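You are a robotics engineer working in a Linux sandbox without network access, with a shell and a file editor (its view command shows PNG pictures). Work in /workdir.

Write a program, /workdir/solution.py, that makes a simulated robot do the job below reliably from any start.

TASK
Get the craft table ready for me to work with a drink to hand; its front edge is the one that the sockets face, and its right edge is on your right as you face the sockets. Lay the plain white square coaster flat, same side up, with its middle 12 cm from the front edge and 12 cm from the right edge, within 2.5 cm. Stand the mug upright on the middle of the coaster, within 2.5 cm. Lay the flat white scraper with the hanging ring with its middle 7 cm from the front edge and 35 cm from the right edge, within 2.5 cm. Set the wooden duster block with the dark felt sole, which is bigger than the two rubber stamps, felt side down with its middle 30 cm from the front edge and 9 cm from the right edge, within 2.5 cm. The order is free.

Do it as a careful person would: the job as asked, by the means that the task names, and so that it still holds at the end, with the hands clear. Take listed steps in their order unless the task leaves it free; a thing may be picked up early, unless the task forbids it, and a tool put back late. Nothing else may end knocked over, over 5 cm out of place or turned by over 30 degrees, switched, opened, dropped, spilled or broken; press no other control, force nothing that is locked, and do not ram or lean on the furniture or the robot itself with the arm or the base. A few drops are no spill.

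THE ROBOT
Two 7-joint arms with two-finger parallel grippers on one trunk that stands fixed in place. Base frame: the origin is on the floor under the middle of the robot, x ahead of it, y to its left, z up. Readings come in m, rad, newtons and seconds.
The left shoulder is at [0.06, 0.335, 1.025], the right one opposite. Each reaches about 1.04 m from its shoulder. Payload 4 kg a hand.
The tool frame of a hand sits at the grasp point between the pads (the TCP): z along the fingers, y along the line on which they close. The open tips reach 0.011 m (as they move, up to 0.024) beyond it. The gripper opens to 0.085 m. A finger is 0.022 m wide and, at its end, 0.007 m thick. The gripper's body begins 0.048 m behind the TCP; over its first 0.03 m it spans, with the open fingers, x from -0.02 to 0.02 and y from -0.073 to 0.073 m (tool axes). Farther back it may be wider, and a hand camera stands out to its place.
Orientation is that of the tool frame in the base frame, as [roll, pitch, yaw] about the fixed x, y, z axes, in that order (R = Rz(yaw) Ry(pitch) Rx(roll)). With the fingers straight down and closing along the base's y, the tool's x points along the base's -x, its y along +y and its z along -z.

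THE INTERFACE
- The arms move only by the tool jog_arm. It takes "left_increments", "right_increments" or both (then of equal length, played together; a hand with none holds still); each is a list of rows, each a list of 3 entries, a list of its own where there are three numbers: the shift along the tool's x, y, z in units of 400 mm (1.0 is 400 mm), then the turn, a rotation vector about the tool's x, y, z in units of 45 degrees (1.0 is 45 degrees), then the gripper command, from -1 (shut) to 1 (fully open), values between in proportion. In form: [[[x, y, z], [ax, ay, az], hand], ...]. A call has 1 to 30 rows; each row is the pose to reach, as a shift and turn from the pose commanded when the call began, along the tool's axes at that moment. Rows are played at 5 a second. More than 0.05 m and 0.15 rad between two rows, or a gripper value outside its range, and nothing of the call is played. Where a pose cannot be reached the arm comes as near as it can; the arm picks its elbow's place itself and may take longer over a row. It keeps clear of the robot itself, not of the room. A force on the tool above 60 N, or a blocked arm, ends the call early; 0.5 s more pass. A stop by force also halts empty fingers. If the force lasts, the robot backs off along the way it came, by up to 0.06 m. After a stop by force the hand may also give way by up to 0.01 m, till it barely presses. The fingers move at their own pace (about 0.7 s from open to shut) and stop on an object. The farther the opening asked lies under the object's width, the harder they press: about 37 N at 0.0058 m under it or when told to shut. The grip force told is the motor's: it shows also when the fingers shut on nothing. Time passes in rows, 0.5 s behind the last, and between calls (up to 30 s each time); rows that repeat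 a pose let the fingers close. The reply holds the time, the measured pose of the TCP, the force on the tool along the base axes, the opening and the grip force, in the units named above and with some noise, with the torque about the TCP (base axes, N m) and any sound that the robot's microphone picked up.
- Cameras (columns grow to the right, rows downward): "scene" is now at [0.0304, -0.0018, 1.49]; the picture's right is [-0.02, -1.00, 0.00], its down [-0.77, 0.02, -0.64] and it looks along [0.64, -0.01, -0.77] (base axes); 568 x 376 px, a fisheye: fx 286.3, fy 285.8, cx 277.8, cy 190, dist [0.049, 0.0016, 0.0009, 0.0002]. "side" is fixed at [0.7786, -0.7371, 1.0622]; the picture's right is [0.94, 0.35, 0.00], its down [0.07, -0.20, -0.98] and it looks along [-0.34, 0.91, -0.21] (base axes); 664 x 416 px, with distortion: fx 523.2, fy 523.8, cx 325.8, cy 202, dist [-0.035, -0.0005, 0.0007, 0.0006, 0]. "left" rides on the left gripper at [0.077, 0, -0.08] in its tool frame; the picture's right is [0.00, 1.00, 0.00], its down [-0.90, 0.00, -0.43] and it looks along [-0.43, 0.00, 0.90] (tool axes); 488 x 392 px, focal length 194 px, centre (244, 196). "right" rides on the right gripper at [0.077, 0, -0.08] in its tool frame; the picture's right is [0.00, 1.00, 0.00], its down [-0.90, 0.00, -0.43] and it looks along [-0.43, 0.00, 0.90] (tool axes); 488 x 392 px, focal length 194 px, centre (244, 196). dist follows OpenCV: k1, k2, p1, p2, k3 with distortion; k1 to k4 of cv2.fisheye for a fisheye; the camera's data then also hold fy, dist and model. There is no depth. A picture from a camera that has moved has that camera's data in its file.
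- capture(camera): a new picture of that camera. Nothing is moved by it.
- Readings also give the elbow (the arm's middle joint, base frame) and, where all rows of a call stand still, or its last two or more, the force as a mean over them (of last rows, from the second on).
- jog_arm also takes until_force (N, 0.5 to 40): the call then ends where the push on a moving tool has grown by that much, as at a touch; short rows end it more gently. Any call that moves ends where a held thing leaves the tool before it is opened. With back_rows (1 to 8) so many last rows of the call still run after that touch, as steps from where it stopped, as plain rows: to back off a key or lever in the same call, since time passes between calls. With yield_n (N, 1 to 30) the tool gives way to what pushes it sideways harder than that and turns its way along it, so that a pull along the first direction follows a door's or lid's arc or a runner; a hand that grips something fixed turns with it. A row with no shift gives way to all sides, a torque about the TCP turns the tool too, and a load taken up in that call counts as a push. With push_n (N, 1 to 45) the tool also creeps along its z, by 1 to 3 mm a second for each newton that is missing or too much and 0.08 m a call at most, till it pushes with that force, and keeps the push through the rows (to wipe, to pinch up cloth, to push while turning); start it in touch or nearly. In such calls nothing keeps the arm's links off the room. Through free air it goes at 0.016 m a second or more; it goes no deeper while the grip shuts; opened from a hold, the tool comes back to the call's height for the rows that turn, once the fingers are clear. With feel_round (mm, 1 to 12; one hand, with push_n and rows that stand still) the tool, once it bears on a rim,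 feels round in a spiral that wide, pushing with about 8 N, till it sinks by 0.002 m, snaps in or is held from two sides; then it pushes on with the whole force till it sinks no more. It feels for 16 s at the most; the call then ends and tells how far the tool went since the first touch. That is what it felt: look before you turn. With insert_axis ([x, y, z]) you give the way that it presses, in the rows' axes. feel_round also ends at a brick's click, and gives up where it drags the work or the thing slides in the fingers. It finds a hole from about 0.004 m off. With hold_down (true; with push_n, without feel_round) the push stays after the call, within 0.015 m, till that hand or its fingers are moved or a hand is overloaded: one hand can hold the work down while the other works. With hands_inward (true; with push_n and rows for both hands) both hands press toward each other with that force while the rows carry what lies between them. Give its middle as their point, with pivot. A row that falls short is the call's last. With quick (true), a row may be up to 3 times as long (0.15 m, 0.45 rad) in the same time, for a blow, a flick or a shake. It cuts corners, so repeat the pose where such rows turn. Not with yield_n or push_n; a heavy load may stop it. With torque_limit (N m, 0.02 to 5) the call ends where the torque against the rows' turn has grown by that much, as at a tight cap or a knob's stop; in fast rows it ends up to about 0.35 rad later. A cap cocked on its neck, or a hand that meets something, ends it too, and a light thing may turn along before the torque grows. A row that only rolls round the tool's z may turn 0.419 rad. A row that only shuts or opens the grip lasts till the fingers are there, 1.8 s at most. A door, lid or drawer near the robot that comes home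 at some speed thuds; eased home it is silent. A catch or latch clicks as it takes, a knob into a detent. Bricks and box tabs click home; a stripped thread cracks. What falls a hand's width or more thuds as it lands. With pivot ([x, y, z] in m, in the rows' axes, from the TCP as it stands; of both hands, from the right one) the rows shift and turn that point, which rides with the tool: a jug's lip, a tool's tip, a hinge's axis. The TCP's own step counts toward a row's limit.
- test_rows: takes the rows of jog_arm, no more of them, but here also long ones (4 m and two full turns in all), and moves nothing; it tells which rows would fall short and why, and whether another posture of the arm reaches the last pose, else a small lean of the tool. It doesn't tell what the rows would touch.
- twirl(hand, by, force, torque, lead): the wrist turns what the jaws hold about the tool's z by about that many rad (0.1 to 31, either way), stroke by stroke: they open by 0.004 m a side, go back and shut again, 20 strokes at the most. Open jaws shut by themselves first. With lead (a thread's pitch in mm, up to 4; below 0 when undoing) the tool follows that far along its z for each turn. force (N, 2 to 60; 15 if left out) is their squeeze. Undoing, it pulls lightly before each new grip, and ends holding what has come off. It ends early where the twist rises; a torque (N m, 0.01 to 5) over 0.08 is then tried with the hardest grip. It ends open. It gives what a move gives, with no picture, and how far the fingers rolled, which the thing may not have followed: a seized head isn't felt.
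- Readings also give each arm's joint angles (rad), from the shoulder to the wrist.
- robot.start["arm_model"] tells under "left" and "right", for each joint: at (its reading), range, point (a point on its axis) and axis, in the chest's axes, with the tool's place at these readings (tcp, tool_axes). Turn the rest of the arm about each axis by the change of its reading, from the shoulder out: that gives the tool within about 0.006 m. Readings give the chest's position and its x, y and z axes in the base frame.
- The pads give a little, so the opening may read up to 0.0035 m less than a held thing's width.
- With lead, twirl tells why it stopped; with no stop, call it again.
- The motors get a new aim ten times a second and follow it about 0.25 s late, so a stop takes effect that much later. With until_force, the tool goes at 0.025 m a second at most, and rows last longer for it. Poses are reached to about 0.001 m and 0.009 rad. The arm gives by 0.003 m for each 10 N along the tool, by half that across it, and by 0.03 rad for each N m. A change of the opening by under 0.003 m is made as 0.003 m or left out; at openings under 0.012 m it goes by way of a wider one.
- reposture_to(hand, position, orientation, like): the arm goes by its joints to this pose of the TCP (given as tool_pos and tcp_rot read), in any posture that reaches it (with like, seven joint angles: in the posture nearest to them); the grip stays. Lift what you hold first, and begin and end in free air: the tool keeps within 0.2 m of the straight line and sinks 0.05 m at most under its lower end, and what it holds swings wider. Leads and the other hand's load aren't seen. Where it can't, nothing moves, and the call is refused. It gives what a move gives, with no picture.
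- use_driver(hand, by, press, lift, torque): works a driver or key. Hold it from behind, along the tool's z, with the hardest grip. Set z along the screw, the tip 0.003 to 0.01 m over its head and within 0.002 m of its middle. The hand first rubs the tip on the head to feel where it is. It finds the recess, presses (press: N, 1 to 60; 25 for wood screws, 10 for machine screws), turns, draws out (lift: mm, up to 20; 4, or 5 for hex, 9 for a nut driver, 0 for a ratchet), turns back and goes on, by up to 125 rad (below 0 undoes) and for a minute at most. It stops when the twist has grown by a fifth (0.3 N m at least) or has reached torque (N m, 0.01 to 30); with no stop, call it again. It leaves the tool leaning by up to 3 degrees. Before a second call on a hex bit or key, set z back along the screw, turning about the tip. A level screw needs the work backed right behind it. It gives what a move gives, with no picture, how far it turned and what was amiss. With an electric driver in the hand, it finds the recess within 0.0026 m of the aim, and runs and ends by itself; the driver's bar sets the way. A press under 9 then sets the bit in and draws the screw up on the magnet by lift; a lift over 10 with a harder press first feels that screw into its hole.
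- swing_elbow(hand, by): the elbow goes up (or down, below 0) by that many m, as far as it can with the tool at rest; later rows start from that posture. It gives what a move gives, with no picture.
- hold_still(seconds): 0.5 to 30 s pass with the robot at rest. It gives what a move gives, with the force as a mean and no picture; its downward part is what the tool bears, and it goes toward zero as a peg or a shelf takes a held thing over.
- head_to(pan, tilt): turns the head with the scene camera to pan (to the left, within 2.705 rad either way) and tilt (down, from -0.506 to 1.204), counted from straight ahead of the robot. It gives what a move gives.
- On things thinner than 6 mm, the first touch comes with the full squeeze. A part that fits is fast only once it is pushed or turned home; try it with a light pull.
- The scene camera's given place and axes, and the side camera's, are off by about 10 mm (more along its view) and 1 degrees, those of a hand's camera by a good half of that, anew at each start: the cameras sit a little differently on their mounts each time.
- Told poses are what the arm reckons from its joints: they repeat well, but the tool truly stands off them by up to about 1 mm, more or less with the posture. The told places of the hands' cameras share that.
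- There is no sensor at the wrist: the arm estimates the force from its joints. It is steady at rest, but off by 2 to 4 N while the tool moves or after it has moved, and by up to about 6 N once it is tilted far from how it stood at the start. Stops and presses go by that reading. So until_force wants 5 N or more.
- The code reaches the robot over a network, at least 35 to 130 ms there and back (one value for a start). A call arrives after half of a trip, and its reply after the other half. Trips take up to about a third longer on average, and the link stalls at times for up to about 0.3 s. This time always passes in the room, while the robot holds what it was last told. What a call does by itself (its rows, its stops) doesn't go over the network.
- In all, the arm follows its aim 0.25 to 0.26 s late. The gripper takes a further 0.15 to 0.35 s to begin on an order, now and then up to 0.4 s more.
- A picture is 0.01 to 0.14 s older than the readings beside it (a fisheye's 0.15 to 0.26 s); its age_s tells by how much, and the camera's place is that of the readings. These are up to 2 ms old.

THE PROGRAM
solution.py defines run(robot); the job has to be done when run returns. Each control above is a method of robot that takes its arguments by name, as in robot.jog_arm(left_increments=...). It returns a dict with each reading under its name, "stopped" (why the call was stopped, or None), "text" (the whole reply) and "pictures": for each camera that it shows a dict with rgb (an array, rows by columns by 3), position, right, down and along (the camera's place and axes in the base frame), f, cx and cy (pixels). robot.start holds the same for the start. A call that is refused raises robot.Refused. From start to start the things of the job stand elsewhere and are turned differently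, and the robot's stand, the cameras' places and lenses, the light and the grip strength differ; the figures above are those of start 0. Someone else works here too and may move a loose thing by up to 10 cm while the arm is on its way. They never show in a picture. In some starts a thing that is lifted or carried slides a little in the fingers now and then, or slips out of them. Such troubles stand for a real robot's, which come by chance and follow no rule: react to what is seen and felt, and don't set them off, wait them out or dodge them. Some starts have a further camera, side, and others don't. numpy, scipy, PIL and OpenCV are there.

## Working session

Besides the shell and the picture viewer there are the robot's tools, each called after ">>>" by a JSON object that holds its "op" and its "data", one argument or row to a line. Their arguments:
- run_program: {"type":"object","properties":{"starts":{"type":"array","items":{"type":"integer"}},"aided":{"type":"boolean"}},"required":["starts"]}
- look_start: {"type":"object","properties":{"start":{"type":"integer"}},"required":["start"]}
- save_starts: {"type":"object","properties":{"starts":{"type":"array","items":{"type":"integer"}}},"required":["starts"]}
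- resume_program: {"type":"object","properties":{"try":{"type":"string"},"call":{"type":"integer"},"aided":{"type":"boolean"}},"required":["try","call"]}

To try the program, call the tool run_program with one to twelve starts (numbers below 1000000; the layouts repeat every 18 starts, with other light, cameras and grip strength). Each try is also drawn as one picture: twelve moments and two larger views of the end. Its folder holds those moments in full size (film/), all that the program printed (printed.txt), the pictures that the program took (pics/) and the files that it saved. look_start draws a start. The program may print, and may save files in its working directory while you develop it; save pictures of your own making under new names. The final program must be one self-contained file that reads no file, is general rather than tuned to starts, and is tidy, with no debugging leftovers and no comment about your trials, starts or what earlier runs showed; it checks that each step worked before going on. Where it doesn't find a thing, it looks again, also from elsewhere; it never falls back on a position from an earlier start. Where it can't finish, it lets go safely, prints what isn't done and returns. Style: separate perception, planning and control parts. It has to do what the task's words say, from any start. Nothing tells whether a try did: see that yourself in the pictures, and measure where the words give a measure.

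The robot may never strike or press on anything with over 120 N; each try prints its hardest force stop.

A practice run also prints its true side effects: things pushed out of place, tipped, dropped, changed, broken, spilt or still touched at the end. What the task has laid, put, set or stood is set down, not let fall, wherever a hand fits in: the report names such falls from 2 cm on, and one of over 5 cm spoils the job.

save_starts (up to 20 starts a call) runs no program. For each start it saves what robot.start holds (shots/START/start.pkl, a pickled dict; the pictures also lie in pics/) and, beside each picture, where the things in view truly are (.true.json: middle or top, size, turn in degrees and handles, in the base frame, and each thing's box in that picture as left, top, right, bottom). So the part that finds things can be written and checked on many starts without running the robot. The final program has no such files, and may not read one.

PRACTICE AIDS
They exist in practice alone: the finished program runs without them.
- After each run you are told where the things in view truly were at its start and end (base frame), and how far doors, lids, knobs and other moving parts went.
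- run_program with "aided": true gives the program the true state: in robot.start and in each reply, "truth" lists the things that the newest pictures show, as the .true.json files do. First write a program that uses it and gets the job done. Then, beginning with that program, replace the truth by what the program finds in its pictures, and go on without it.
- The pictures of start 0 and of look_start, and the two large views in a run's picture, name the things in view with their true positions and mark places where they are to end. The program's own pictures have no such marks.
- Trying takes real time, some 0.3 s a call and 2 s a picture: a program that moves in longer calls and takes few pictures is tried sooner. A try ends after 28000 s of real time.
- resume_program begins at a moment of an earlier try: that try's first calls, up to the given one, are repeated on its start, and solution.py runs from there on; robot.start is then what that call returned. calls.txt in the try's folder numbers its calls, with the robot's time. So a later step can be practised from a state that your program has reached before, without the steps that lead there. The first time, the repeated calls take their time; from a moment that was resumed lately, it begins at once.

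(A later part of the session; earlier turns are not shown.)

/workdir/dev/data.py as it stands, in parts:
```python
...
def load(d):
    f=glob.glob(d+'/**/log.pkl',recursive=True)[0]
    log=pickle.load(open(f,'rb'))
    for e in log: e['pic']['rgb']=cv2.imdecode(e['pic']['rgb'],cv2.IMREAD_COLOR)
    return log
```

View /workdir/dev/t.png

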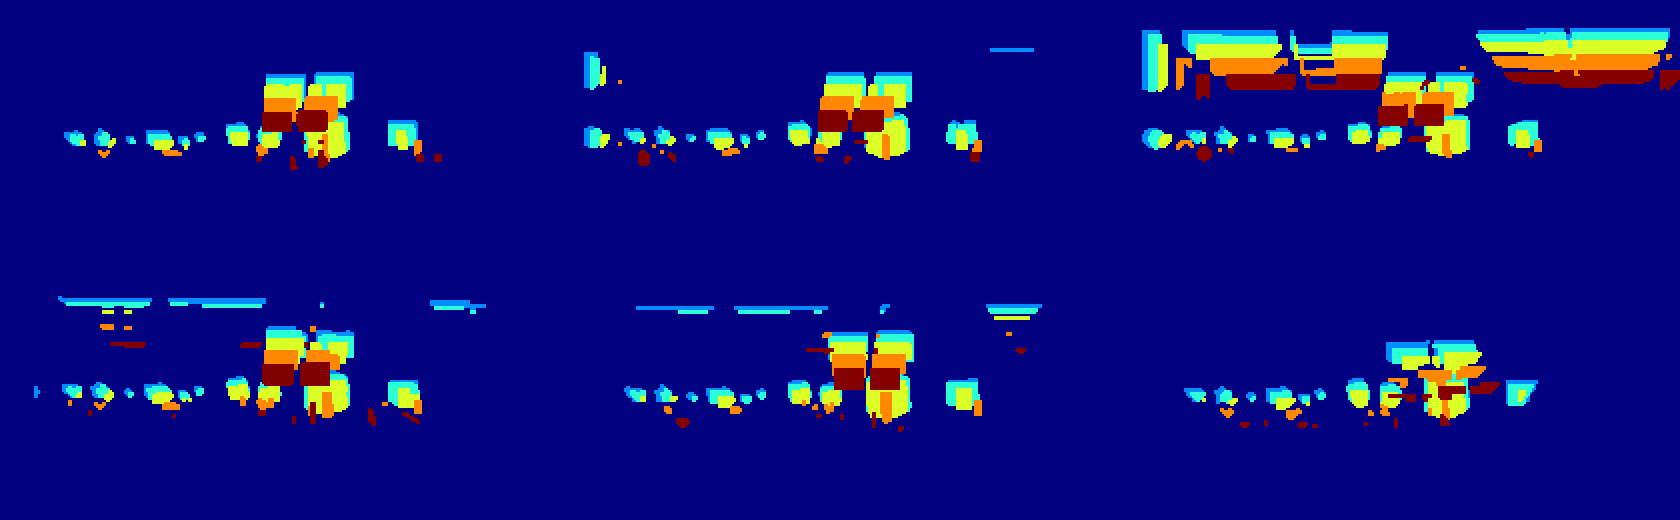

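```bash
cd /workdir && ls -la . parts dev runs | head -100 && cat parts/0_head.py
```

```text
.:
total 36
drwxr-xr-x  8 agent agent 4096 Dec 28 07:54 .
drwxr-xr-x 22 root  root  4096 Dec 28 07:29 ..
drwxr-xr-x  2 agent agent 4096 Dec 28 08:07 dev
drwxr-xr-x  2 agent agent 4096 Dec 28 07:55 parts
drwxr-xr-x  2 agent agent 4096 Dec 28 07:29 pics
drwxr-xr-x 14 agent agent 4096 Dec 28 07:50 runs
drwxr-xr-x 20 agent agent 4096 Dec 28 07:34 shots
-rw-r--r--  1 agent agent 3443 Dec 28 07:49 solution.py
drwxr-xr-x  3 agent agent 4096 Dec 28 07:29 start0

dev:
total 16088
drwxr-xr-x 2 agent agent    4096 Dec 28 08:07 .
drwxr-xr-x 8 agent agent    4096 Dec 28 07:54 ..
-rw-r--r-- 1 agent agent    1853 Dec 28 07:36 base.py
-rw-r--r-- 1 agent agent     229 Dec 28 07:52 data.py
-rw-r--r-- 1 agent agent     874 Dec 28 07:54 e1.py
-rw-r--r-- 1 agent agent     657 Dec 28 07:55 e2.py
-rw-r--r-- 1 agent agent    1736 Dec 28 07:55 e3.py
-rw-r--r-- 1 agent agent    1854 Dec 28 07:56 e4.py
-rw-r--r-- 1 agent agent     912 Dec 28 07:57 e5.py
-rw-r--r-- 1 agent agent    1125 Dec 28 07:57 e6.py
-rw-r--r-- 1 agent agent     793 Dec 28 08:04 e7.py
-rw-r--r-- 1 agent agent    1524 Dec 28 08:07 e8.py
-rw-r--r-- 1 agent agent     828 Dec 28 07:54 ev.py
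-rw-r--r-- 1 agent agent    1228 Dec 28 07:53 fing.py
-rw-r--r-- 1 agent agent     579 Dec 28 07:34 list.py
-rw-r--r-- 1 agent agent 4106316 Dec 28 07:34 m1.png
-rw-r--r-- 1 agent agent 4292676 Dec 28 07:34 m2.png
-rw-r--r-- 1 agent agent 7956829 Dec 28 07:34 m3.png
-rw-r--r-- 1 agent agent     532 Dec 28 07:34 mont.py
-rw-r--r-- 1 agent agent   35024 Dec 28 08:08 t.png
-rw-r--r-- 1 agent agent     558 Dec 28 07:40 tile.py
-rw-r--r-- 1 agent agent    1825 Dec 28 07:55 truemount.pkl

parts:
total 36
drwxr-xr-x 2 agent agent  4096 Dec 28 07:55 .
drwxr-xr-x 8 agent agent  4096 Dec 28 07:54 ..
-rw-r--r-- 1 agent agent  3489 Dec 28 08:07 0_head.py
-rw-r--r-- 1 agent agent 20692 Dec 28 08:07 1_perception.py

runs:
total 56
drwxr-xr-x 14 agent agent 4096 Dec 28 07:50 .
drwxr-xr-x  8 agent agent 4096 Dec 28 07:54 ..
drwxr-xr-x  4 agent agent 4096 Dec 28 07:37 002_start0
drwxr-xr-x  4 agent agent 4096 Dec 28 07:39 003_start0
drwxr-xr-x  4 agent agent 4096 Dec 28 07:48 004_start17
drwxr-xr-x  4 agent agent 4096 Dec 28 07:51 005_start18
drwxr-xr-x  4 agent agent 4096 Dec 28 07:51 005_start19
drwxr-xr-x  4 agent agent 4096 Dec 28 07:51 005_start20
drwxr-xr-x  4 agent agent 4096 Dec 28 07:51 005_start21
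drwxr-xr-x  4 agent agent 4096 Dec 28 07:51 005_start22
drwxr-xr-x  4 agent agent 4096 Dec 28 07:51 005_start23
drwxr-xr-x  4 agent agent 4096 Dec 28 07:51 005_start24
drwxr-xr-x  4 agent agent 4096 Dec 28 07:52 005_start25
drwxr-xr-x  4 agent agent 4096 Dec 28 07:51 005_start26
"""Get the craft table ready: coaster, mug on the coaster, scraper and duster.

The robot stands at the table's front edge, facing the sockets.  All measuring is done with the two
hand cameras.  The duster and the scraper are picked up across their width and the mug by its wall.
The coaster is wider than the gripper opens, so it is slid under the shut fingertips.

Parts: geometry, perception, planning, control, and the job that ties them together.
Lengths are in m, angles in rad, places in the robot's base frame.
"""
import copy
import itertools
from dataclasses import dataclass, field, replace

import cv2
import numpy as np
from scipy import ndimage
from scipy.optimize import least_squares
from scipy.sparse import coo_matrix
from scipy.sparse.csgraph import dijkstra
from scipy.spatial.transform import Rotation, Slerp

UP = np.array([0.0, 0.0, 1.0])
HANDS = ("left", "right")
FULL_OPENING = 0.085
FINGER_WIDTH = 0.022
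PAD_LENGTH = 0.0375
PAD_THICKNESS = 0.0075


class Setback(Exception):
    """A step did not work out; the job looks again and tries anew."""


# ======================================================================================
# Geometry
# ======================================================================================

def direction(angle):
    return np.array([np.cos(angle), np.sin(angle)])


def turned(points, angle):
    """Plane points turned about the origin."""
    c, s = np.cos(angle), np.sin(angle)
    return np.asarray(points, float) @ np.array([[c, s], [-s, c]])


def wrapped(angle):
    return (angle + np.pi) % (2 * np.pi) - np.pi


def at_height(xy, z):
    xy = np.asarray(xy, float)
    return np.concatenate([xy, np.broadcast_to(z, xy.shape[:-1])[..., None]], axis=-1)


def distance(a, b):
    return float(np.linalg.norm(np.subtract(a, b)))


def unit(vectors):
    return vectors / np.maximum(np.linalg.norm(vectors, axis=-1, keepdims=True), 1e-12)


def corners(xs, ys, zs):
    return np.array(list(itertools.product(xs, ys, zs)), float)


def tool_axes(heading, lean):
    """Tool axes with level jaws and the camera on top, the fingers leaning towards the heading."""
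    ahead = at_height(direction(heading), 0.0)
    z = ahead * np.sin(lean) - UP * np.cos(lean)
    x = ahead * np.cos(lean) + UP * np.sin(lean)
    return np.column_stack([x, np.cross(z, x), z])


def tip_reach(opening):
    """How far the fingertips stand out beyond the TCP; they swing forward as they shut."""
    return np.sqrt(0.057 ** 2 - (opening / 2 - 0.006) ** 2) - 0.0327


def tip_drop(opening, lean):
    """How far the lowest corner of the fingertips lies below the TCP."""
    return tip_reach(opening) * np.cos(lean) + FINGER_WIDTH / 2 * np.sin(lean)


def hand_hulls(opening):
    """Corner points (tool frame) of convex parts that cover what the camera sees of its own hand."""
    side, tip = opening / 2, tip_reach(opening)
    pad = np.vstack([corners((-0.011, 0.011), (side, side + PAD_THICKNESS), (tip, tip - PAD_LENGTH)),
                     corners((-0.008, 0.008), (side + 0.015,), (tip - 0.008, tip - PAD_LENGTH))])
    links = np.vstack([corners((-0.0135, 0.0135), (side, side + 0.016), (tip - 0.036,)),
                       corners((-0.0195, 0.0195), (side + 0.002, side + 0.031), (tip - 0.050,)),
                       corners((-0.0195, 0.0195), (0.008, 0.073), (-0.085,))])
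    palm = corners((-0.01, 0.01), (-0.035, 0.035), (-0.048, -0.085))
    return [pad, pad * [1, -1, 1], links, links * [1, -1, 1], palm]
```

```bash
cd /workdir && cat parts/1_perception.py
```

```text
# ======================================================================================
# Perception
# ======================================================================================

def line_edge(start, end, spacing=0.004):
    """Points on a straight piece of an anticlockwise outline, each with its outward normal."""
    start, end = np.array(start, float), np.array(end, float)
    count = max(2, round(distance(start, end) / spacing))
    points = start + (np.arange(count)[:, None] + 0.5) / count * (end - start)
    return np.hstack([points, np.tile(turned(unit(end - start), -np.pi / 2), (count, 1))])


def arc_edge(centre, radius, start=0.0, end=2 * np.pi, hole=False, spacing=0.004):
    count = max(1, round(radius * (end - start) / spacing))
    radial = direction(start + (np.arange(count) + 0.5) / count * (end - start)).T
    return np.hstack([np.array(centre) + radius * radial, -radial if hole else radial])


def rounded_box_edge(length, width, radius):
    pieces = []
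    for quarter in range(4):
        a, b = (length / 2, width / 2) if quarter % 2 == 0 else (width / 2, length / 2)
        piece = np.vstack([line_edge((a, radius - b), (a, b - radius)),
                           arc_edge((a - radius, b - radius), radius, 0.0, np.pi / 2)])
        pieces.append(turned(piece.reshape(-1, 2), quarter * np.pi / 2).reshape(-1, 4))
    return np.vstack(pieces)


def patch(xs, ys, spacing=0.008):
    """Points that fill a rectangle."""
    ticks = [np.linspace(a, b, max(2, round((b - a) / spacing))) for a, b in (xs, ys)]
    return np.array(list(itertools.product(*ticks)))


@dataclass(frozen=True, eq=False)
class Kind:
    """What a thing looks like from above, in its own frame."""
    name: str
    size: tuple             # length, width and height of its body
    outline: np.ndarray     # rows of x, y and the outward normal
    levels: tuple           # height of the outline on the sides away from the camera and on those facing it
    inside: np.ndarray      # points that have its colour
    cue: str                # the colour layer that drops across the outline
    contrast: float         # the drop per pixel that makes a fair edge
    colour: str             # the colour layer that is high inside
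    period: float           # the turn after which it looks the same; 0 if round


COASTER = Kind("coaster", (0.095, 0.095, 0.008), rounded_box_edge(0.095, 0.095, 0.012), (0.008, 0.008),
               patch((-0.036, 0.036), (-0.036, 0.036)), "light", 0.02, "white", np.pi / 2)
SCRAPER = Kind("scraper", (0.117, 0.020, 0.008),
               np.vstack([line_edge((-0.026, -0.0091), (0.058, -0.0091)),
                          line_edge((0.058, -0.0091), (0.058, 0.0091), 0.002),
                          line_edge((0.058, 0.0091), (-0.026, 0.0091)),
                          arc_edge((-0.0425, 0.0), 0.0137, 0.9, 2 * np.pi - 0.9),
                          arc_edge((-0.0425, 0.0), 0.0085, hole=True)]), (0.007, 0.007),
               patch((-0.024, 0.052), (-0.004, 0.004)), "light", 0.02, "white", 2 * np.pi)
DUSTER = Kind("duster", (0.090, 0.055, 0.032), rounded_box_edge(0.0865, 0.0525, 0.006), (0.027, 0.011),
              patch((-0.036, 0.036), (-0.019, 0.019)), "wood", 0.06, "wood", np.pi)
MUG = Kind("mug", (0.082, 0.082, 0.095), arc_edge((0.0, 0.0), 0.0362), (0.095, 0.095),
           patch((-0.022, 0.022), (-0.022, 0.022)), "pink", 0.06, "pink", 0.0)
CORNER = Kind("table corner", (0.0, 0.0, 0.0),
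              np.vstack([line_edge((0.0, 0.35), (0.0, 0.0), 0.01), line_edge((0.0, 0.0), (0.3, 0.0), 0.01)]),
              (0.0, 0.0), patch((0.015, 0.2), (0.015, 0.08), 0.02), "light", 0.06, "white", 2 * np.pi)
THINGS = (DUSTER, COASTER, SCRAPER, MUG)
HANDLE_REACH = 0.078


@dataclass(frozen=True, eq=False)
class Thing:
    """A thing where it was seen; the mug's yaw is the way its handle points."""
    kind: Kind
    xy: np.ndarray
    yaw: float
    foot: float
    score: float = 0.0

    @property
    def top(self):
        return self.foot + self.kind.size[2]

    def place(self, points, z):
        return at_height(self.xy + turned(points, self.yaw), z)

    def border(self):
        """Points round all of its footprint, in its own frame."""
        length, width, _ = self.kind.size
        if self.kind is MUG:
            handle = [(x, y) for x in (0.055, HANDLE_REACH) for y in (-0.005, 0.005)]
            return np.vstack([arc_edge((0.0, 0.0), width / 2, spacing=0.01)[:, :2], handle])
        return rounded_box_edge(length, width, 0.005)[::2, :2]

    def hull(self):
        return np.vstack([self.place(self.border(), z) for z in (self.foot, self.top)])


@dataclass(frozen=True, eq=False)
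class Camera:
    position: np.ndarray
    axes: np.ndarray        # columns: the picture's right, its down, the line of sight
    focal: float
    centre: np.ndarray

    def project(self, points):
        local = (points - self.position) @ self.axes
        return self.centre + self.focal * local[..., :2] / np.maximum(local[..., 2:], 1e-3)

    def project_edge(self, points, tangents):
        """Pixels of outline points, and the outward normals there for an anticlockwise outline."""
        pixels = self.project(points)
        return pixels, turned(unit(self.project(points + 1e-4 * tangents) - pixels), np.pi / 2)

    def corrected(self, error):
        """This camera shifted by error[:3] and turned by error[3:], along its own axes."""
        return replace(self, position=self.position + self.axes @ error[:3],
                       axes=self.axes @ Rotation.from_rotvec(error[3:]).as_matrix())


@dataclass(frozen=True, eq=False)
class Shot:
    """A hand camera's picture as it was told, with the state of that hand."""
    rgb: np.ndarray
    camera: Camera
    tool_position: np.ndarray
    tool_axes: np.ndarray
    opening: float

    def from_tool(self, points):
        return self.tool_position + points @ self.tool_axes.T


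def ramp(values, low, high):
    return np.clip((values - low) / (high - low), 0.0, 1.0)


def sample(layer, pixels, outside=0.0):
    return ndimage.map_coordinates(layer, [pixels[..., 1], pixels[..., 0]], order=1, cval=outside)


def colour_layers(rgb):
    """Brightness and likeness to each colour, judged against the white of the table."""
    smooth = cv2.GaussianBlur(rgb.astype(np.float32), (0, 0), 0.8) + 4.0
    darkest = smooth.min(axis=2)
    white = np.median(smooth[darkest > 0.8 * np.percentile(darkest, 95)], axis=0)
    red, green, blue = np.log(smooth / white).transpose(2, 0, 1)
    light = (red + green + blue) / 3
    tint = np.maximum.reduce([red, green, blue]) - np.minimum.reduce([red, green, blue])
    return {
        "light": light,
        "white": ramp(light, -0.5, -0.3) * ramp(tint, 0.2, 0.1),
        "wood": ramp(green - blue, 0.06, 0.28) * ramp(red - green, 0.0, 0.1) * ramp(light, -1.5, -1.1),
        "pink": ramp(red - green, 0.1, 0.6) * ramp(blue - green, -0.02, 0.08),
        "felt": ramp(light, -0.35, -0.7) * ramp(red - blue, 0.45, 0.25),
        "clutter": np.maximum(ramp(red - blue, 0.3, 0.45), ramp(red, -0.45, -0.65)),
    }


class View:
    """A picture ready for measuring: true camera, colour layers, and where the hand is not in the way."""

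    def __init__(self, shot, mount_error):
        self.camera = shot.camera.corrected(mount_error)
        self.layers = colour_layers(shot.rgb)
        self.clear = np.ones(shot.rgb.shape[:2], np.float32)
        for hull in hand_hulls(shot.opening):
            self._mask(shot.from_tool(hull), 7)

    def _mask(self, hull, seam):
        border = cv2.convexHull(np.clip(self.camera.project(hull), -5000, 5000).round().astype(np.int32))
        cv2.fillConvexPoly(self.clear, border, 0.0)
        cv2.polylines(self.clear, [border], True, 0.0, seam)

    def past(self, things, seam=3):
        """This view without the parts that these things hide."""
        view = copy.copy(self)
        view.clear = self.clear.copy()
        for thing in things:
            view._mask(thing.hull(), seam)
        return view

    def read(self, layer, points):
        return sample(self.layers[layer], self.camera.project(points))

    def sees(self, points):
        return sample(self.clear, self.camera.project(points))


def snap_to_edges(layer, pixels, normals, span):
    """Offset along each normal to the steepest drop of the layer within the span, and that drop."""
    offsets = np.arange(-span - 1.0, span + 1.1, 0.5)
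    profile = sample(layer, pixels[:, None] + offsets[:, None] * normals[:, None], np.nan)
    drop = np.nan_to_num(profile[:, :-2] - profile[:, 2:])
    peak = 1 + drop[:, 1:-1].argmax(axis=1)
    before, best, after = (drop[np.arange(len(drop)), peak + k] for k in (-1, 0, 1))
    nudge = np.clip((after - before) / np.maximum(4 * best - 2 * before - 2 * after, 1e-6), -1, 1)
    return offsets[peak + 1] + 0.5 * nudge, np.maximum(best, 0.0)


def fit_edges(model, layers, clears, start, spread, contrast, spans):
    """Adjust parameters until the outline model(parameters) lies on the edges in the pictures.

    The model gives pixels and normals for each picture; spread is how far each parameter is expected
    to be off.  Returns the parameters, and for every outline point how well it is borne out
    and whether it is in sight.
    """
    def snap(parameters, span):
        columns = []
        for (pixels, normals), layer, clear in zip(model(parameters), layers, clears):
            offset, drop = snap_to_edges(layer, pixels, normals, span)
            columns.append((pixels + offset[:, None] * normals, normals,
                            drop / np.hypot(drop, contrast), sample(clear, pixels)))
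        return [np.concatenate(column) for column in zip(*columns)]

    def misfit(steps, targets, normals, weights):
        pixels = np.vstack([pixels for pixels, _ in model(start + steps * spread)])
        return np.concatenate([weights * ((pixels - targets) * normals).sum(axis=1), steps])

    steps = np.zeros(len(start))
    for span in spans:
        targets, normals, strength, seen = snap(start + steps * spread, span)
        steps = least_squares(misfit, steps, args=(targets, normals, strength ** 2 * seen),
                              loss="soft_l1", f_scale=0.4, max_nfev=12).x
    _, _, strength, seen = snap(start + steps * spread, 0.5)
    return start + steps * spread, strength, seen


def calibrate_mount(shots):
    """Where a hand camera truly sits, from the outline of the open fingers in its pictures."""
    shot = shots[0]
    side, tip = shot.opening / 2, tip_reach(shot.opening)
    border = np.array([(0.0079, side + 0.006, tip), (0.0079, side + 0.0007, tip), (-0.0116, side + 0.0007, tip),
                       (-0.011, side + 0.0004, tip - 0.038), (-0.011, side + 0.004, tip - 0.038)])
    points, tangents = [], []
    for finger in (border[::-1], border * [1, -1, 1]):
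        for start, end in itertools.pairwise(finger):
            count = round(distance(start, end) / 0.002) + 2
            points.append(start + np.linspace(0.25, 0.75, count)[:, None] * (end - start))
            tangents.append(np.tile(unit(start - end), (count, 1)))
    points, tangents = shot.from_tool(np.vstack(points)), np.vstack(tangents) @ shot.tool_axes.T
    shade = -np.exp(np.max([colour_layers(each.rgb)["light"] for each in shots], axis=0))

    def model(error):
        return [shot.camera.corrected(error).project_edge(points, tangents)]

    normals = model(np.zeros(6))[0][1]
    ticks = np.arange(-0.016, 0.0161, 0.001)
    shifts = corners(ticks, ticks, 2 * ticks)
    pixels = shot.camera.project(points - (shifts @ shot.camera.axes.T)[:, None])
    step = np.minimum(sample(shade, pixels - 2 * normals) - sample(shade, pixels + 2 * normals), 0.4)
    start = np.concatenate([shifts[step.mean(axis=1).argmax()], np.zeros(3)])
    error, strength, _ = fit_edges(model, [shade], [np.ones_like(shade)], start,
                                   np.repeat([0.02, 0.003], 3), 0.05, (3.0, 2.0, 1.0))
    if strength.mean() < 0.7:
        raise Setback("a hand camera does not show its fingers clearly")
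    return error


def candidates(views, kind, foot, centre, extent, yaws, cell=0.002, count=4):
    """The likeliest poses of a kind within the extent around the centre, by template matching."""
    margin = int(np.hypot(*kind.outline[:, :2].T).max() / cell) + 2
    ticks = [np.arange(-int(half / cell) - margin, int(half / cell) + margin + 1) * cell for half in extent]
    grid = at_height(np.stack(np.meshgrid(*ticks, indexing="ij"), axis=-1) + centre, foot + kind.levels[0])
    slopes, colour, seen = 0.0, 0.0, 0.0
    for view in views:
        clear = view.sees(grid)
        slope = np.stack(np.gradient(ndimage.gaussian_filter(view.read(kind.cue, grid), 0.7)), axis=-1)
        slope /= np.hypot(np.linalg.norm(slope, axis=-1, keepdims=True), kind.contrast)
        clear = ndimage.minimum_filter(clear, 5)
        slopes = slopes + slope * clear[..., None]
        colour = colour + (view.read(kind.colour, grid) - 1.0) * clear
        seen = seen + clear
    evidence = (np.dstack([slopes, colour]) / np.maximum(seen, 1.0)[..., None]).astype(np.float32)

    scores = []
    for yaw in yaws:
        template = np.zeros((2 * margin + 1, 2 * margin + 1, 3), np.float32)
        rim, core = (tuple(np.round(turned(points, yaw) / cell + margin).astype(int).T)
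                     for points in (kind.outline[:, :2], kind.inside))
        np.add.at(template[..., :2], rim, -turned(kind.outline[:, 2:], yaw) / len(kind.outline))
        np.add.at(template[..., 2], core, 1.0 / len(kind.inside))
        scores.append(cv2.matchTemplate(evidence, template, cv2.TM_CCORR))
    best, best_yaw = np.max(scores, axis=0), np.argmax(scores, axis=0)
    peaks = np.argwhere((best == ndimage.maximum_filter(best, 9)) & (best > 0.15))
    peaks = sorted(map(tuple, peaks), key=lambda peak: -best[peak])[:count]
    return [Thing(kind, grid[i + margin, j + margin, :2], yaws[best_yaw[i, j]], foot) for i, j in peaks]


def refine(views, guess, height_spread=1e-5, least_seen=0.45, spans=(4.0, 2.0, 1.0)):
    """The guess fitted to the pictures, scored from 0 to 1 by its edges and its colour."""
    kind = guess.kind

    def posed(parameters):
        return Thing(kind, parameters[:2], parameters[2], parameters[3])

    def model(parameters):
        thing, outlines = posed(parameters), []
        normals = turned(kind.outline[:, 2:], thing.yaw)
        for view in views:
            points = thing.place(kind.outline[:, :2], thing.foot + kind.levels[0])
            facing = ((view.camera.position - points)[:, :2] * normals).sum(axis=1) > 0
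            points[facing, 2] = thing.foot + kind.levels[1]
            outlines.append(view.camera.project_edge(points, at_height(turned(normals, np.pi / 2), 0.0)))
        return outlines

    parameters, strength, seen = fit_edges(
        model, [view.layers[kind.cue] for view in views], [view.clear for view in views],
        np.array([*guess.xy, guess.yaw, guess.foot]),
        np.array([0.02, 0.02, 0.3 if kind.period else 1e-5, height_spread]), kind.contrast, spans)
    thing = posed(parameters)
    strength, seen = strength.reshape(len(views), -1), seen.reshape(len(views), -1)
    edges = (strength * seen).sum() / max(seen.sum(), 1.0) * min(1.0, seen.max(axis=0).mean() / least_seen)
    inside = thing.place(kind.inside, thing.top)
    clear = np.array([view.sees(inside) for view in views])
    colour = np.array([view.read(kind.colour, inside) for view in views])
    return replace(thing, score=edges * ((colour * clear).sum() + 1.0) / (clear.sum() + 1.0))


def felt_score(views, duster):
    """How much of a dark sole shows under the sides that are seen at a slant; 1 if there are none."""
    edge = rounded_box_edge(*DUSTER.size[:2], 0.004)
    normals = turned(edge[:, 2:], duster.yaw)
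    dark, seen = 3.0, 3.0
    for view in views:
        strips = [duster.place(edge[:, :2], duster.foot + height) for height in (0.0, 0.003, 0.006)]
        towards = view.camera.position - strips[0]
        weight = ((towards[:, :2] * normals).sum(axis=1) > 0.3 * towards[:, 2]) * view.sees(strips[0])
        dark += (weight * np.max([view.read("felt", strip) for strip in strips], axis=0)).sum()
        seen += weight.sum()
    return float(ramp(dark / seen, 0.1, 0.4))


def handle_direction(views, mug, expected=None):
    """The way the handle points: a bright ridge that stands out from the wall."""
    angles = np.radians(np.arange(0, 360, 3))
    bars = np.array([[[turned((radius, side), angle) for radius in np.arange(0.048, 0.067, 0.003)]
                      for angle in angles] for side in (-0.0075, 0.0, 0.0075)])
    points = at_height(mug.xy + bars, mug.foot + 0.077)
    score = np.zeros(len(angles))
    for view in views:
        left, middle, right = view.read("light", points)
        ridge = np.clip(np.minimum(middle - left, middle - right) / 0.05, -0.5, 1.0)
        steepness = unit(view.camera.position - at_height(mug.xy, mug.top))[2]
        score += steepness ** 4 * (ridge * view.sees(points).min(axis=0) * view.read("white", points[1])).mean(axis=1)
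    if expected is not None:
        score += 0.35 * np.exp(-(wrapped(angles - expected) / 0.4) ** 2)
    return wrapped(angles[ndimage.gaussian_filter1d(score, 1.0, mode="wrap").argmax()])


def find(views, kind, foot, centre, extent):
    """The best match for a kind within the extent around the centre, or None."""
    yaws = np.arange(0.0, kind.period, np.radians(5)) if kind.period else [0.0]
    found = [refine(views, guess) for guess in candidates(views, kind, foot, centre, extent, yaws)]
    if kind is DUSTER:
        found = [replace(thing, score=thing.score * felt_score(views, thing)) for thing in found]
    return max(found, key=lambda thing: thing.score, default=None)


@dataclass(frozen=True, eq=False)
class Table:
    """The table top, by its front right corner."""
    corner: np.ndarray
    yaw: float
    height: float

    def spot(self, measures):
        """The place that lies so far from the front edge and from the right edge."""
        return self.corner + turned(measures, self.yaw)

    def measures(self, xy):
        return turned(xy - self.corner, -self.yaw)


def spot_table(view, height):
    """A first rough table from one picture, or None."""
    guesses = candidates([view], CORNER, height, view.camera.position[:2], (0.35, 0.5),
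                         np.radians(np.arange(-30, 31, 3)), cell=0.005, count=2)
    found = [refine([view], guess, spans=(8.0, 4.0, 2.0, 1.0)) for guess in guesses]
    best = max(found, key=lambda thing: thing.score, default=None)
    return Table(best.xy, best.yaw, height) if best and best.score > 0.6 else None


def measure_table(views, rough):
    """Corner, turn and height of the table from its two edges as seen from several places, or None."""
    fitted = refine(views, Thing(CORNER, rough.corner, rough.yaw, rough.height),
                    height_spread=0.05, spans=(16.0, 8.0, 4.0, 2.0, 1.0))
    return Table(fitted.xy, fitted.yaw, fitted.foot) if fitted.score > 0.5 else None


class Clutter:
    """All else on the table, as slices of the space that no picture shows to be empty."""
    CELL = 0.005
    SLICES = ((0.002, 0.014), (0.014, 0.035), (0.035, 0.07), (0.07, 0.11), (0.11, 0.2))

    def __init__(self, views, table, things):
        self.table = table
        measures = self.CELL * np.moveaxis(np.indices((130, 280)), 0, -1)
        spots = table.spot(measures)
        views = [view.past(things, seam=9) for view in views]
        standing = measures.min(axis=-1) > 0.02
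        self.slices = []
        for level, top in self.SLICES:
            points = at_height(spots, table.height + level)
            seen = np.array([view.sees(points) > 0.99 for view in views])
            coloured = np.array([view.read("clutter", points) > 0.5 for view in views])
            filled = standing & (seen & coloured).any(axis=0) & ~(seen & ~coloured).any(axis=0)
            filled = ndimage.binary_opening(filled, np.ones((2, 2)))
            if filled.any():
                away = ndimage.distance_transform_edt(~filled) - ndimage.distance_transform_edt(filled)
                self.slices.append((away * self.CELL - 0.008, table.height + top))
            standing = ndimage.binary_dilation(filled, iterations=int(1 + level / self.CELL))

    def obstacles(self, xy):
        """For each slice, the level distance of the places from it, and its top."""
        cells = np.moveaxis(self.table.measures(xy) / self.CELL, -1, 0)
        return [(ndimage.map_coordinates(away, cells, order=1, mode="nearest"), top) for away, top in self.slices]
```

```bash
cd /workdir && cat dev/base.py && cat dev/data.py dev/ev.py dev/e8.py dev/tile.py && cat solution.py | tail -70
```

```text
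import numpy as np, cv2, pickle
from scipy.spatial.transform import Rotation as Rot
def pose(r,h): return np.array(r[h+'_tool_pos']), Rot.from_euler('xyz',r[h+'_tcp_rot']).as_matrix()
def aim(head,tilt):
    c,s=np.cos(head),np.sin(head); f=np.array([c,s,0]); up=np.array([0,0,1.])
    z=f*np.sin(tilt)-up*np.cos(tilt); x=f*np.cos(tilt)+up*np.sin(tilt)
    return np.column_stack([x,np.cross(z,x),z])
class A:
    def __init__(s,robot,h):
        s.robot=robot; s.h=h; s.p,s.R=pose(robot.start,h); s.g=1.; s.r=robot.start
    def go(s,p=None,R=None,g=None,step=0.04,hold=0,**kw):
        p=s.p if p is None else np.array(p,float); R=s.R if R is None else R
        if g is not None: s.g=g
        d=s.R.T@(p-s.p); w=Rot.from_matrix(s.R.T@R).as_rotvec()
        n=int(max(1,np.ceil(np.linalg.norm(d)/step),np.ceil(np.linalg.norm(w)/0.13)))
        rows=[[list(d*k/n/0.4),list(w*k/n/(np.pi/4)),s.g] for k in range(1,n+1)]
        rows+=[rows[-1]]*hold
        r=s.robot.jog_arm(**{s.h+'_increments':rows},**kw); s.r=r
        mp,mR=pose(r,s.h)
        print(s.h,'t',r['time'],'err',np.round((mp-p)*1000,1),np.round(Rot.from_matrix(mR@R.T).as_rotvec(),4),'F',r[s.h+'_wrist_force'],'w',r[s.h+'_gripper_width'],r[s.h+'_grip_force'],'q',r[s.h+'_joint angles'],r['stopped'],list(r['pictures']))
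        if r['stopped']: s.p,s.R=mp,mR; print(r['text'])
        else: s.p,s.R=p,R
        return r
    def rep(s,p,R,like=None):
        kw={} if like is None else dict(like=like)
        r=s.robot.reposture_to(hand=s.h,position=list(map(float,p)),orientation=list(Rot.from_matrix(R).as_euler('xyz')),**kw); s.r=r
        mp,mR=pose(r,s.h)
        print(s.h,'rep t',r['time'],'err',np.round((mp-p)*1000,1),np.round(Rot.from_matrix(mR@R.T).as_rotvec(),4),'q',r[s.h+'_joint angles'],r[s.h+'_elbow'],r['stopped'])
        s.p,s.R=np.array(p,float),R
        return r
import pickle,glob,cv2,numpy as np
def load(d):
    f=glob.glob(d+'/**/log.pkl',recursive=True)[0]
    log=pickle.load(open(f,'rb'))
    for e in log: e['pic']['rgb']=cv2.imdecode(e['pic']['rgb'],cv2.IMREAD_COLOR)
    return log
import sys,time,glob; sys.path.insert(0,'.')
from data import *
exec(open('../parts/0_head.py').read()+open('../parts/1_perception.py').read())
np.set_printoptions(precision=1,suppress=True,linewidth=200)
NAMES={'blank coaster':COASTER,'scraper':SCRAPER,'felt duster block':DUSTER,'printed mug':MUG}
def shot(e):
    p=e['pic']; return Shot(p['rgb'],Camera(np.array(p['position']),np.column_stack([p['right'],p['down'],p['along']]),p['f'],np.array([p['cx'],p['cy']])),*e['pose'],e['w'])
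def true(t):
    k=NAMES[t['name']]; xy=np.array(t['centre'][:2]); yaw=np.radians(t['yaw'])
    if k is MUG: xy=xy-0.0185*direction(yaw)
    if k is SCRAPER: yaw+=np.pi/2
    return Thing(k,xy,yaw,t['foot_top_z'][0])
def mounts(log):
    return {h:calibrate_mount([shot(e) for e in log if e['hand']==h and e['w']>0.084][:5]) for h in HANDS}
exec(open('ev.py').read())
ims=[]
for d in sorted(glob.glob(sys.argv[1])):
    log=load(d); M=mounts(log); X=np.array(log[-1]['known']['craft table top']['top'][:2])-[0.42,0.76]; t0=time.time()
    r=spot_table(View(shot(log[0]),np.zeros(6)),0.75)
    sv=[e for e in log if e['tag'] in('home','survey')]; V=[View(shot(e),M[e['hand']]) for e in sv]
    T=measure_table([v for v,e in zip(V,sv) if e['hand']=='right'],r)
    out=f"{d[-2:]} rough {(r.corner-X)*1000} fine {(T.corner-X)*1000} {np.degrees(T.yaw):.2f} z {T.height*1000-740:.1f}"
    found=[]; K=sv[-1]['known']
    for n in ('printed mug','felt duster block','blank coaster','scraper'):
        k=NAMES[n]; vs=[v.past([f for f in found if f.top>T.height+0.02]) for v in V]
        f=find(vs,k,T.height,T.spot((0.25,0.62)),(0.25,0.62)); tr=true(K[n])
        if k is MUG: f=replace(f,yaw=handle_direction(V,f))
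        found.append(f); p=k.period or 2*np.pi
        out+=f" | {k.name} {f.score:.2f} {distance(f.xy,tr.xy)*1000:.0f}mm {np.degrees((f.yaw-tr.yaw+p/2)%p-p/2):.0f}"
        if k is DUSTER:
            g=find(vs,k,T.height,T.spot((0.3,0.72)),(0.15,0.38)); out+=f" (false {g.score:.2f})"
    C=Clutter(V,T,found); print(out,round(time.time()-t0,1))
    H=np.zeros((130,280))
    for away,top in C.slices: H[away<-0.004]=top-T.height
    ims.append(cv2.resize(cv2.applyColorMap((np.sqrt(H/0.2)*255).astype(np.uint8)[::-1,::-1],cv2.COLORMAP_JET),None,fx=2,fy=2,interpolation=0))
cv2.imwrite('t.png',np.vstack([np.hstack(ims[k:k+3]) for k in range(0,6,3)]))
import sys,cv2,numpy as np
out=sys.argv[1]; cols=int(sys.argv[2]); sc=float(sys.argv[3]); ims=[]
for f in sys.argv[4:]:
    im=cv2.imread(f); im=cv2.resize(im,(int(488*sc),int(488*sc*im.shape[0]/im.shape[1])),interpolation=cv2.INTER_CUBIC)
    cv2.putText(im,f.split('/')[-1][:-4],(4,14),0,0.5,(0,255,0),1); ims.append(im)
H=max(i.shape[0] for i in ims)
ims=[cv2.copyMakeBorder(i,0,H-i.shape[0],0,0,0) for i in ims]
while len(ims)%cols: ims.append(np.zeros_like(ims[0]))
cv2.imwrite(out,np.vstack([np.hstack(ims[k:k+cols]) for k in range(0,len(ims),cols)]))
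import numpy as np, cv2, pickle
from scipy.spatial.transform import Rotation as Rot
def pose(r,h): return np.array(r[h+'_tool_pos']), Rot.from_euler('xyz',r[h+'_tcp_rot']).as_matrix()
def aim(head,tilt):
    c,s=np.cos(head),np.sin(head); f=np.array([c,s,0]); up=np.array([0,0,1.])
    z=f*np.sin(tilt)-up*np.cos(tilt); x=f*np.cos(tilt)+up*np.sin(tilt)
    return np.column_stack([x,np.cross(z,x),z])
class A:
    def __init__(s,robot,h):
        s.robot=robot; s.h=h; s.p,s.R=pose(robot.start,h); s.g=1.; s.r=robot.start
    def go(s,p=None,R=None,g=None,step=0.04,hold=0,**kw):
        p=s.p if p is None else np.array(p,float); R=s.R if R is None else R
        if g is not None: s.g=g
        d=s.R.T@(p-s.p); w=Rot.from_matrix(s.R.T@R).as_rotvec()
        n=int(max(1,np.ceil(np.linalg.norm(d)/step),np.ceil(np.linalg.norm(w)/0.13)))
        rows=[[list(d*k/n/0.4),list(w*k/n/(np.pi/4)),s.g] for k in range(1,n+1)]
        rows+=[rows[-1]]*hold
        r=s.robot.jog_arm(**{s.h+'_increments':rows},**kw); s.r=r
        mp,mR=pose(r,s.h)
        if r['stopped']: s.p,s.R=mp,mR
        else: s.p,s.R=p,R
        return r
    def rep(s,p,R,like=None):
        kw={} if like is None else dict(like=like)
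        r=s.robot.reposture_to(hand=s.h,position=list(map(float,p)),orientation=list(Rot.from_matrix(R).as_euler('xyz')),**kw); s.r=r
        mp,mR=pose(r,s.h)
        s.p,s.R=np.array(p,float),R
        return r
def run(robot):
    L,R=A(robot,'left'),A(robot,'right')
    D=np.radians; T={}; log=[]; rng=np.random.default_rng(int(robot.start['left_tool_pos'][0]*1e4)+int(robot.start['pictures']['left']['rgb'].sum()))
    def cap(a,tag):
        r=robot.capture(camera=a.h)
        for t in r['truth']: T[t['name']]=t
        p=dict(r['pictures'][a.h]); p['rgb']=cv2.imencode('.png',p['rgb'])[1]
        log.append(dict(tag=tag,hand=a.h,pic=p,truth={t['name']:t for t in r['truth']},known=dict(T),pose=pose(a.r,a.h),w=a.r[a.h+'_gripper_width']))
    G=lambda w:w/0.085*2-1
    def tilt_for(a,p,h,t0):
        sh=np.array([0.06,0.335 if a.h=='left' else -0.335,1.025])
        for t in range(t0,70,2):
            if np.linalg.norm(p-0.31*aim(h,D(t))[:,2]-sh)<0.715: break
        return aim(h,D(t))
    R.rep([0.52,-0.22,1.06],aim(0,D(25.5)),like=[0,0.4,-0.5,1.7,0,0.7,0]);cap(R,'home')
    L.rep([0.52,0.42,1.06],aim(0,D(25.5)),like=[0,0.4,0,1.7,0,0.7,0]); cap(L,'home')
    X0,Y0=np.array(T['craft table top']['top'][:2])-[0.42,0.76]
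    for v in(0.08,0.33):
        p=np.array([X0+0.06,Y0+v,0.96]); R.go(p,tilt_for(R,p,0,26),hold=1); cap(R,'survey')
    def visit(a,name,hd,t0,w,top,off=0):
        for dz in(0.12,0.045):
            t=T[name]; c=np.array(t['centre']); c[2]=top
            if 'mug' in name: c[:2]-=0.0185*np.array([np.cos(D(t['yaw'])),np.sin(D(t['yaw']))])
            O=tilt_for(a,c,hd,t0); c=c-O[:,1]*off; c[:2]+=rng.normal(0,0.008,2)
            a.go(c+[0,0,dz]-O[:,2]*[1,1,0]*dz*0.6,O,g=G(w) if dz<0.1 else 1,hold=2); cap(a,name)
        a.go(a.p+[0,0,0.1],g=1)
    visit(R,'felt duster block',0,30,0.085,0.775); visit(R,'scraper',0,25,0.045,0.765)
    R.go([0.45,-0.5,1.0],aim(0,D(25)))
    for v in(0.85,0.58):
        p=np.array([X0+0.06,Y0+v,0.96]); L.go(p,tilt_for(L,p,0,26),hold=1); cap(L,'survey')
    visit(L,'blank coaster',rng.uniform(-0.5,0.2),25,0.0,0.765)
    L.go(L.p*[1,1,0]+[0,0,0.96])
    visit(L,'printed mug',rng.uniform(-0.6,0),28,0.035,0.83,0.037)
    pickle.dump(log,open('log.pkl','wb'))
```

View /workdir/start0/pics/000_scene.png

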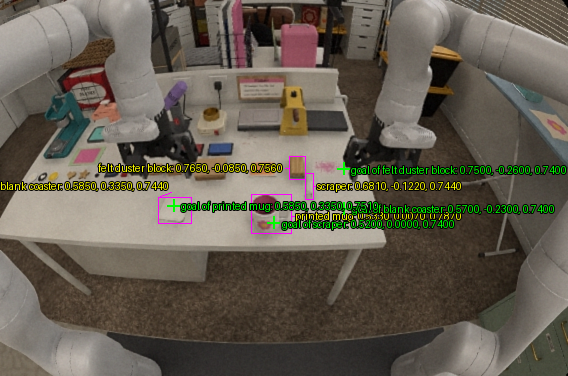

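```bash
cd /workdir && cat dev/list.py && python3 dev/list.py | head -40; ls shots/0 shots/0/* runs/005_start18 runs/005_start18/pics; python3 -c "
import json
d=json.load(open('shots/0/pics/'+sorted(__import__('os').listdir('shots/0/pics'))[0]))
print(d)" 2>&1 | head -20
```

```text
import pickle, json, glob, sys, os, numpy as np, cv2
for i in map(int,sys.argv[1:]):
    s=pickle.load(open(f'shots/{i}/start.pkl','rb'))
    T={}
    for f in sorted(glob.glob(f'shots/{i}/pics/*.true.json')):
        for t in json.load(open(f))['things']: T[t['name']]=t
    print('---',i,list(s['pictures']),s['left_tool_pos'],s['right_tool_pos'],s['head pan, tilt'], s['pictures']['scene']['rgb'].shape, s['pictures']['left']['rgb'].shape, s['pictures']['left']['f'])
    for n in sorted(T):
        t=T[n]; print('   ',n,{k:v for k,v in t.items() if k not in('name','box')})
shots/0/start.pkl

runs/005_start18:
calls.txt
film
film.png
log.pkl
pics
printed.txt
solution.py

runs/005_start18/pics:
000_left.json
000_left.png
000_right.json
000_right.png
000_scene.json
000_scene.png
000_side.json
000_side.png
003_right.json
003_right.png
006_left.json
006_left.png
008_right.json
008_right.png
010_right.json
010_right.png
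013_right.json
013_right.png
015_right.json
015_right.png
018_right.json
018_right.png
021_right.json
021_right.png
026_left.json
026_left.png
028_left.json
028_left.png
030_left.json
030_left.png
033_left.json
033_left.png
037_left.json
037_left.png
040_left.json
040_left.png

shots/0:
pics
start.pkl

shots/0/pics:
000_left.json
000_left.png
000_left.true.json
000_right.json
000_right.png
000_right.true.json
000_scene.json
000_scene.png
000_scene.true.json
000_side.json
000_side.png
000_side.true.json
{'position': [0.3307, 0.2124, 1.1843], 'right': [0.0029, 1.0, -0.0009], 'down': [0.903, -0.0023, 0.4295], 'along': [0.4295, -0.0021, -0.9031], 'f': 194.3, 'cx': 244.0, 'cy': 196.0, 'age_s': 0.028}
```

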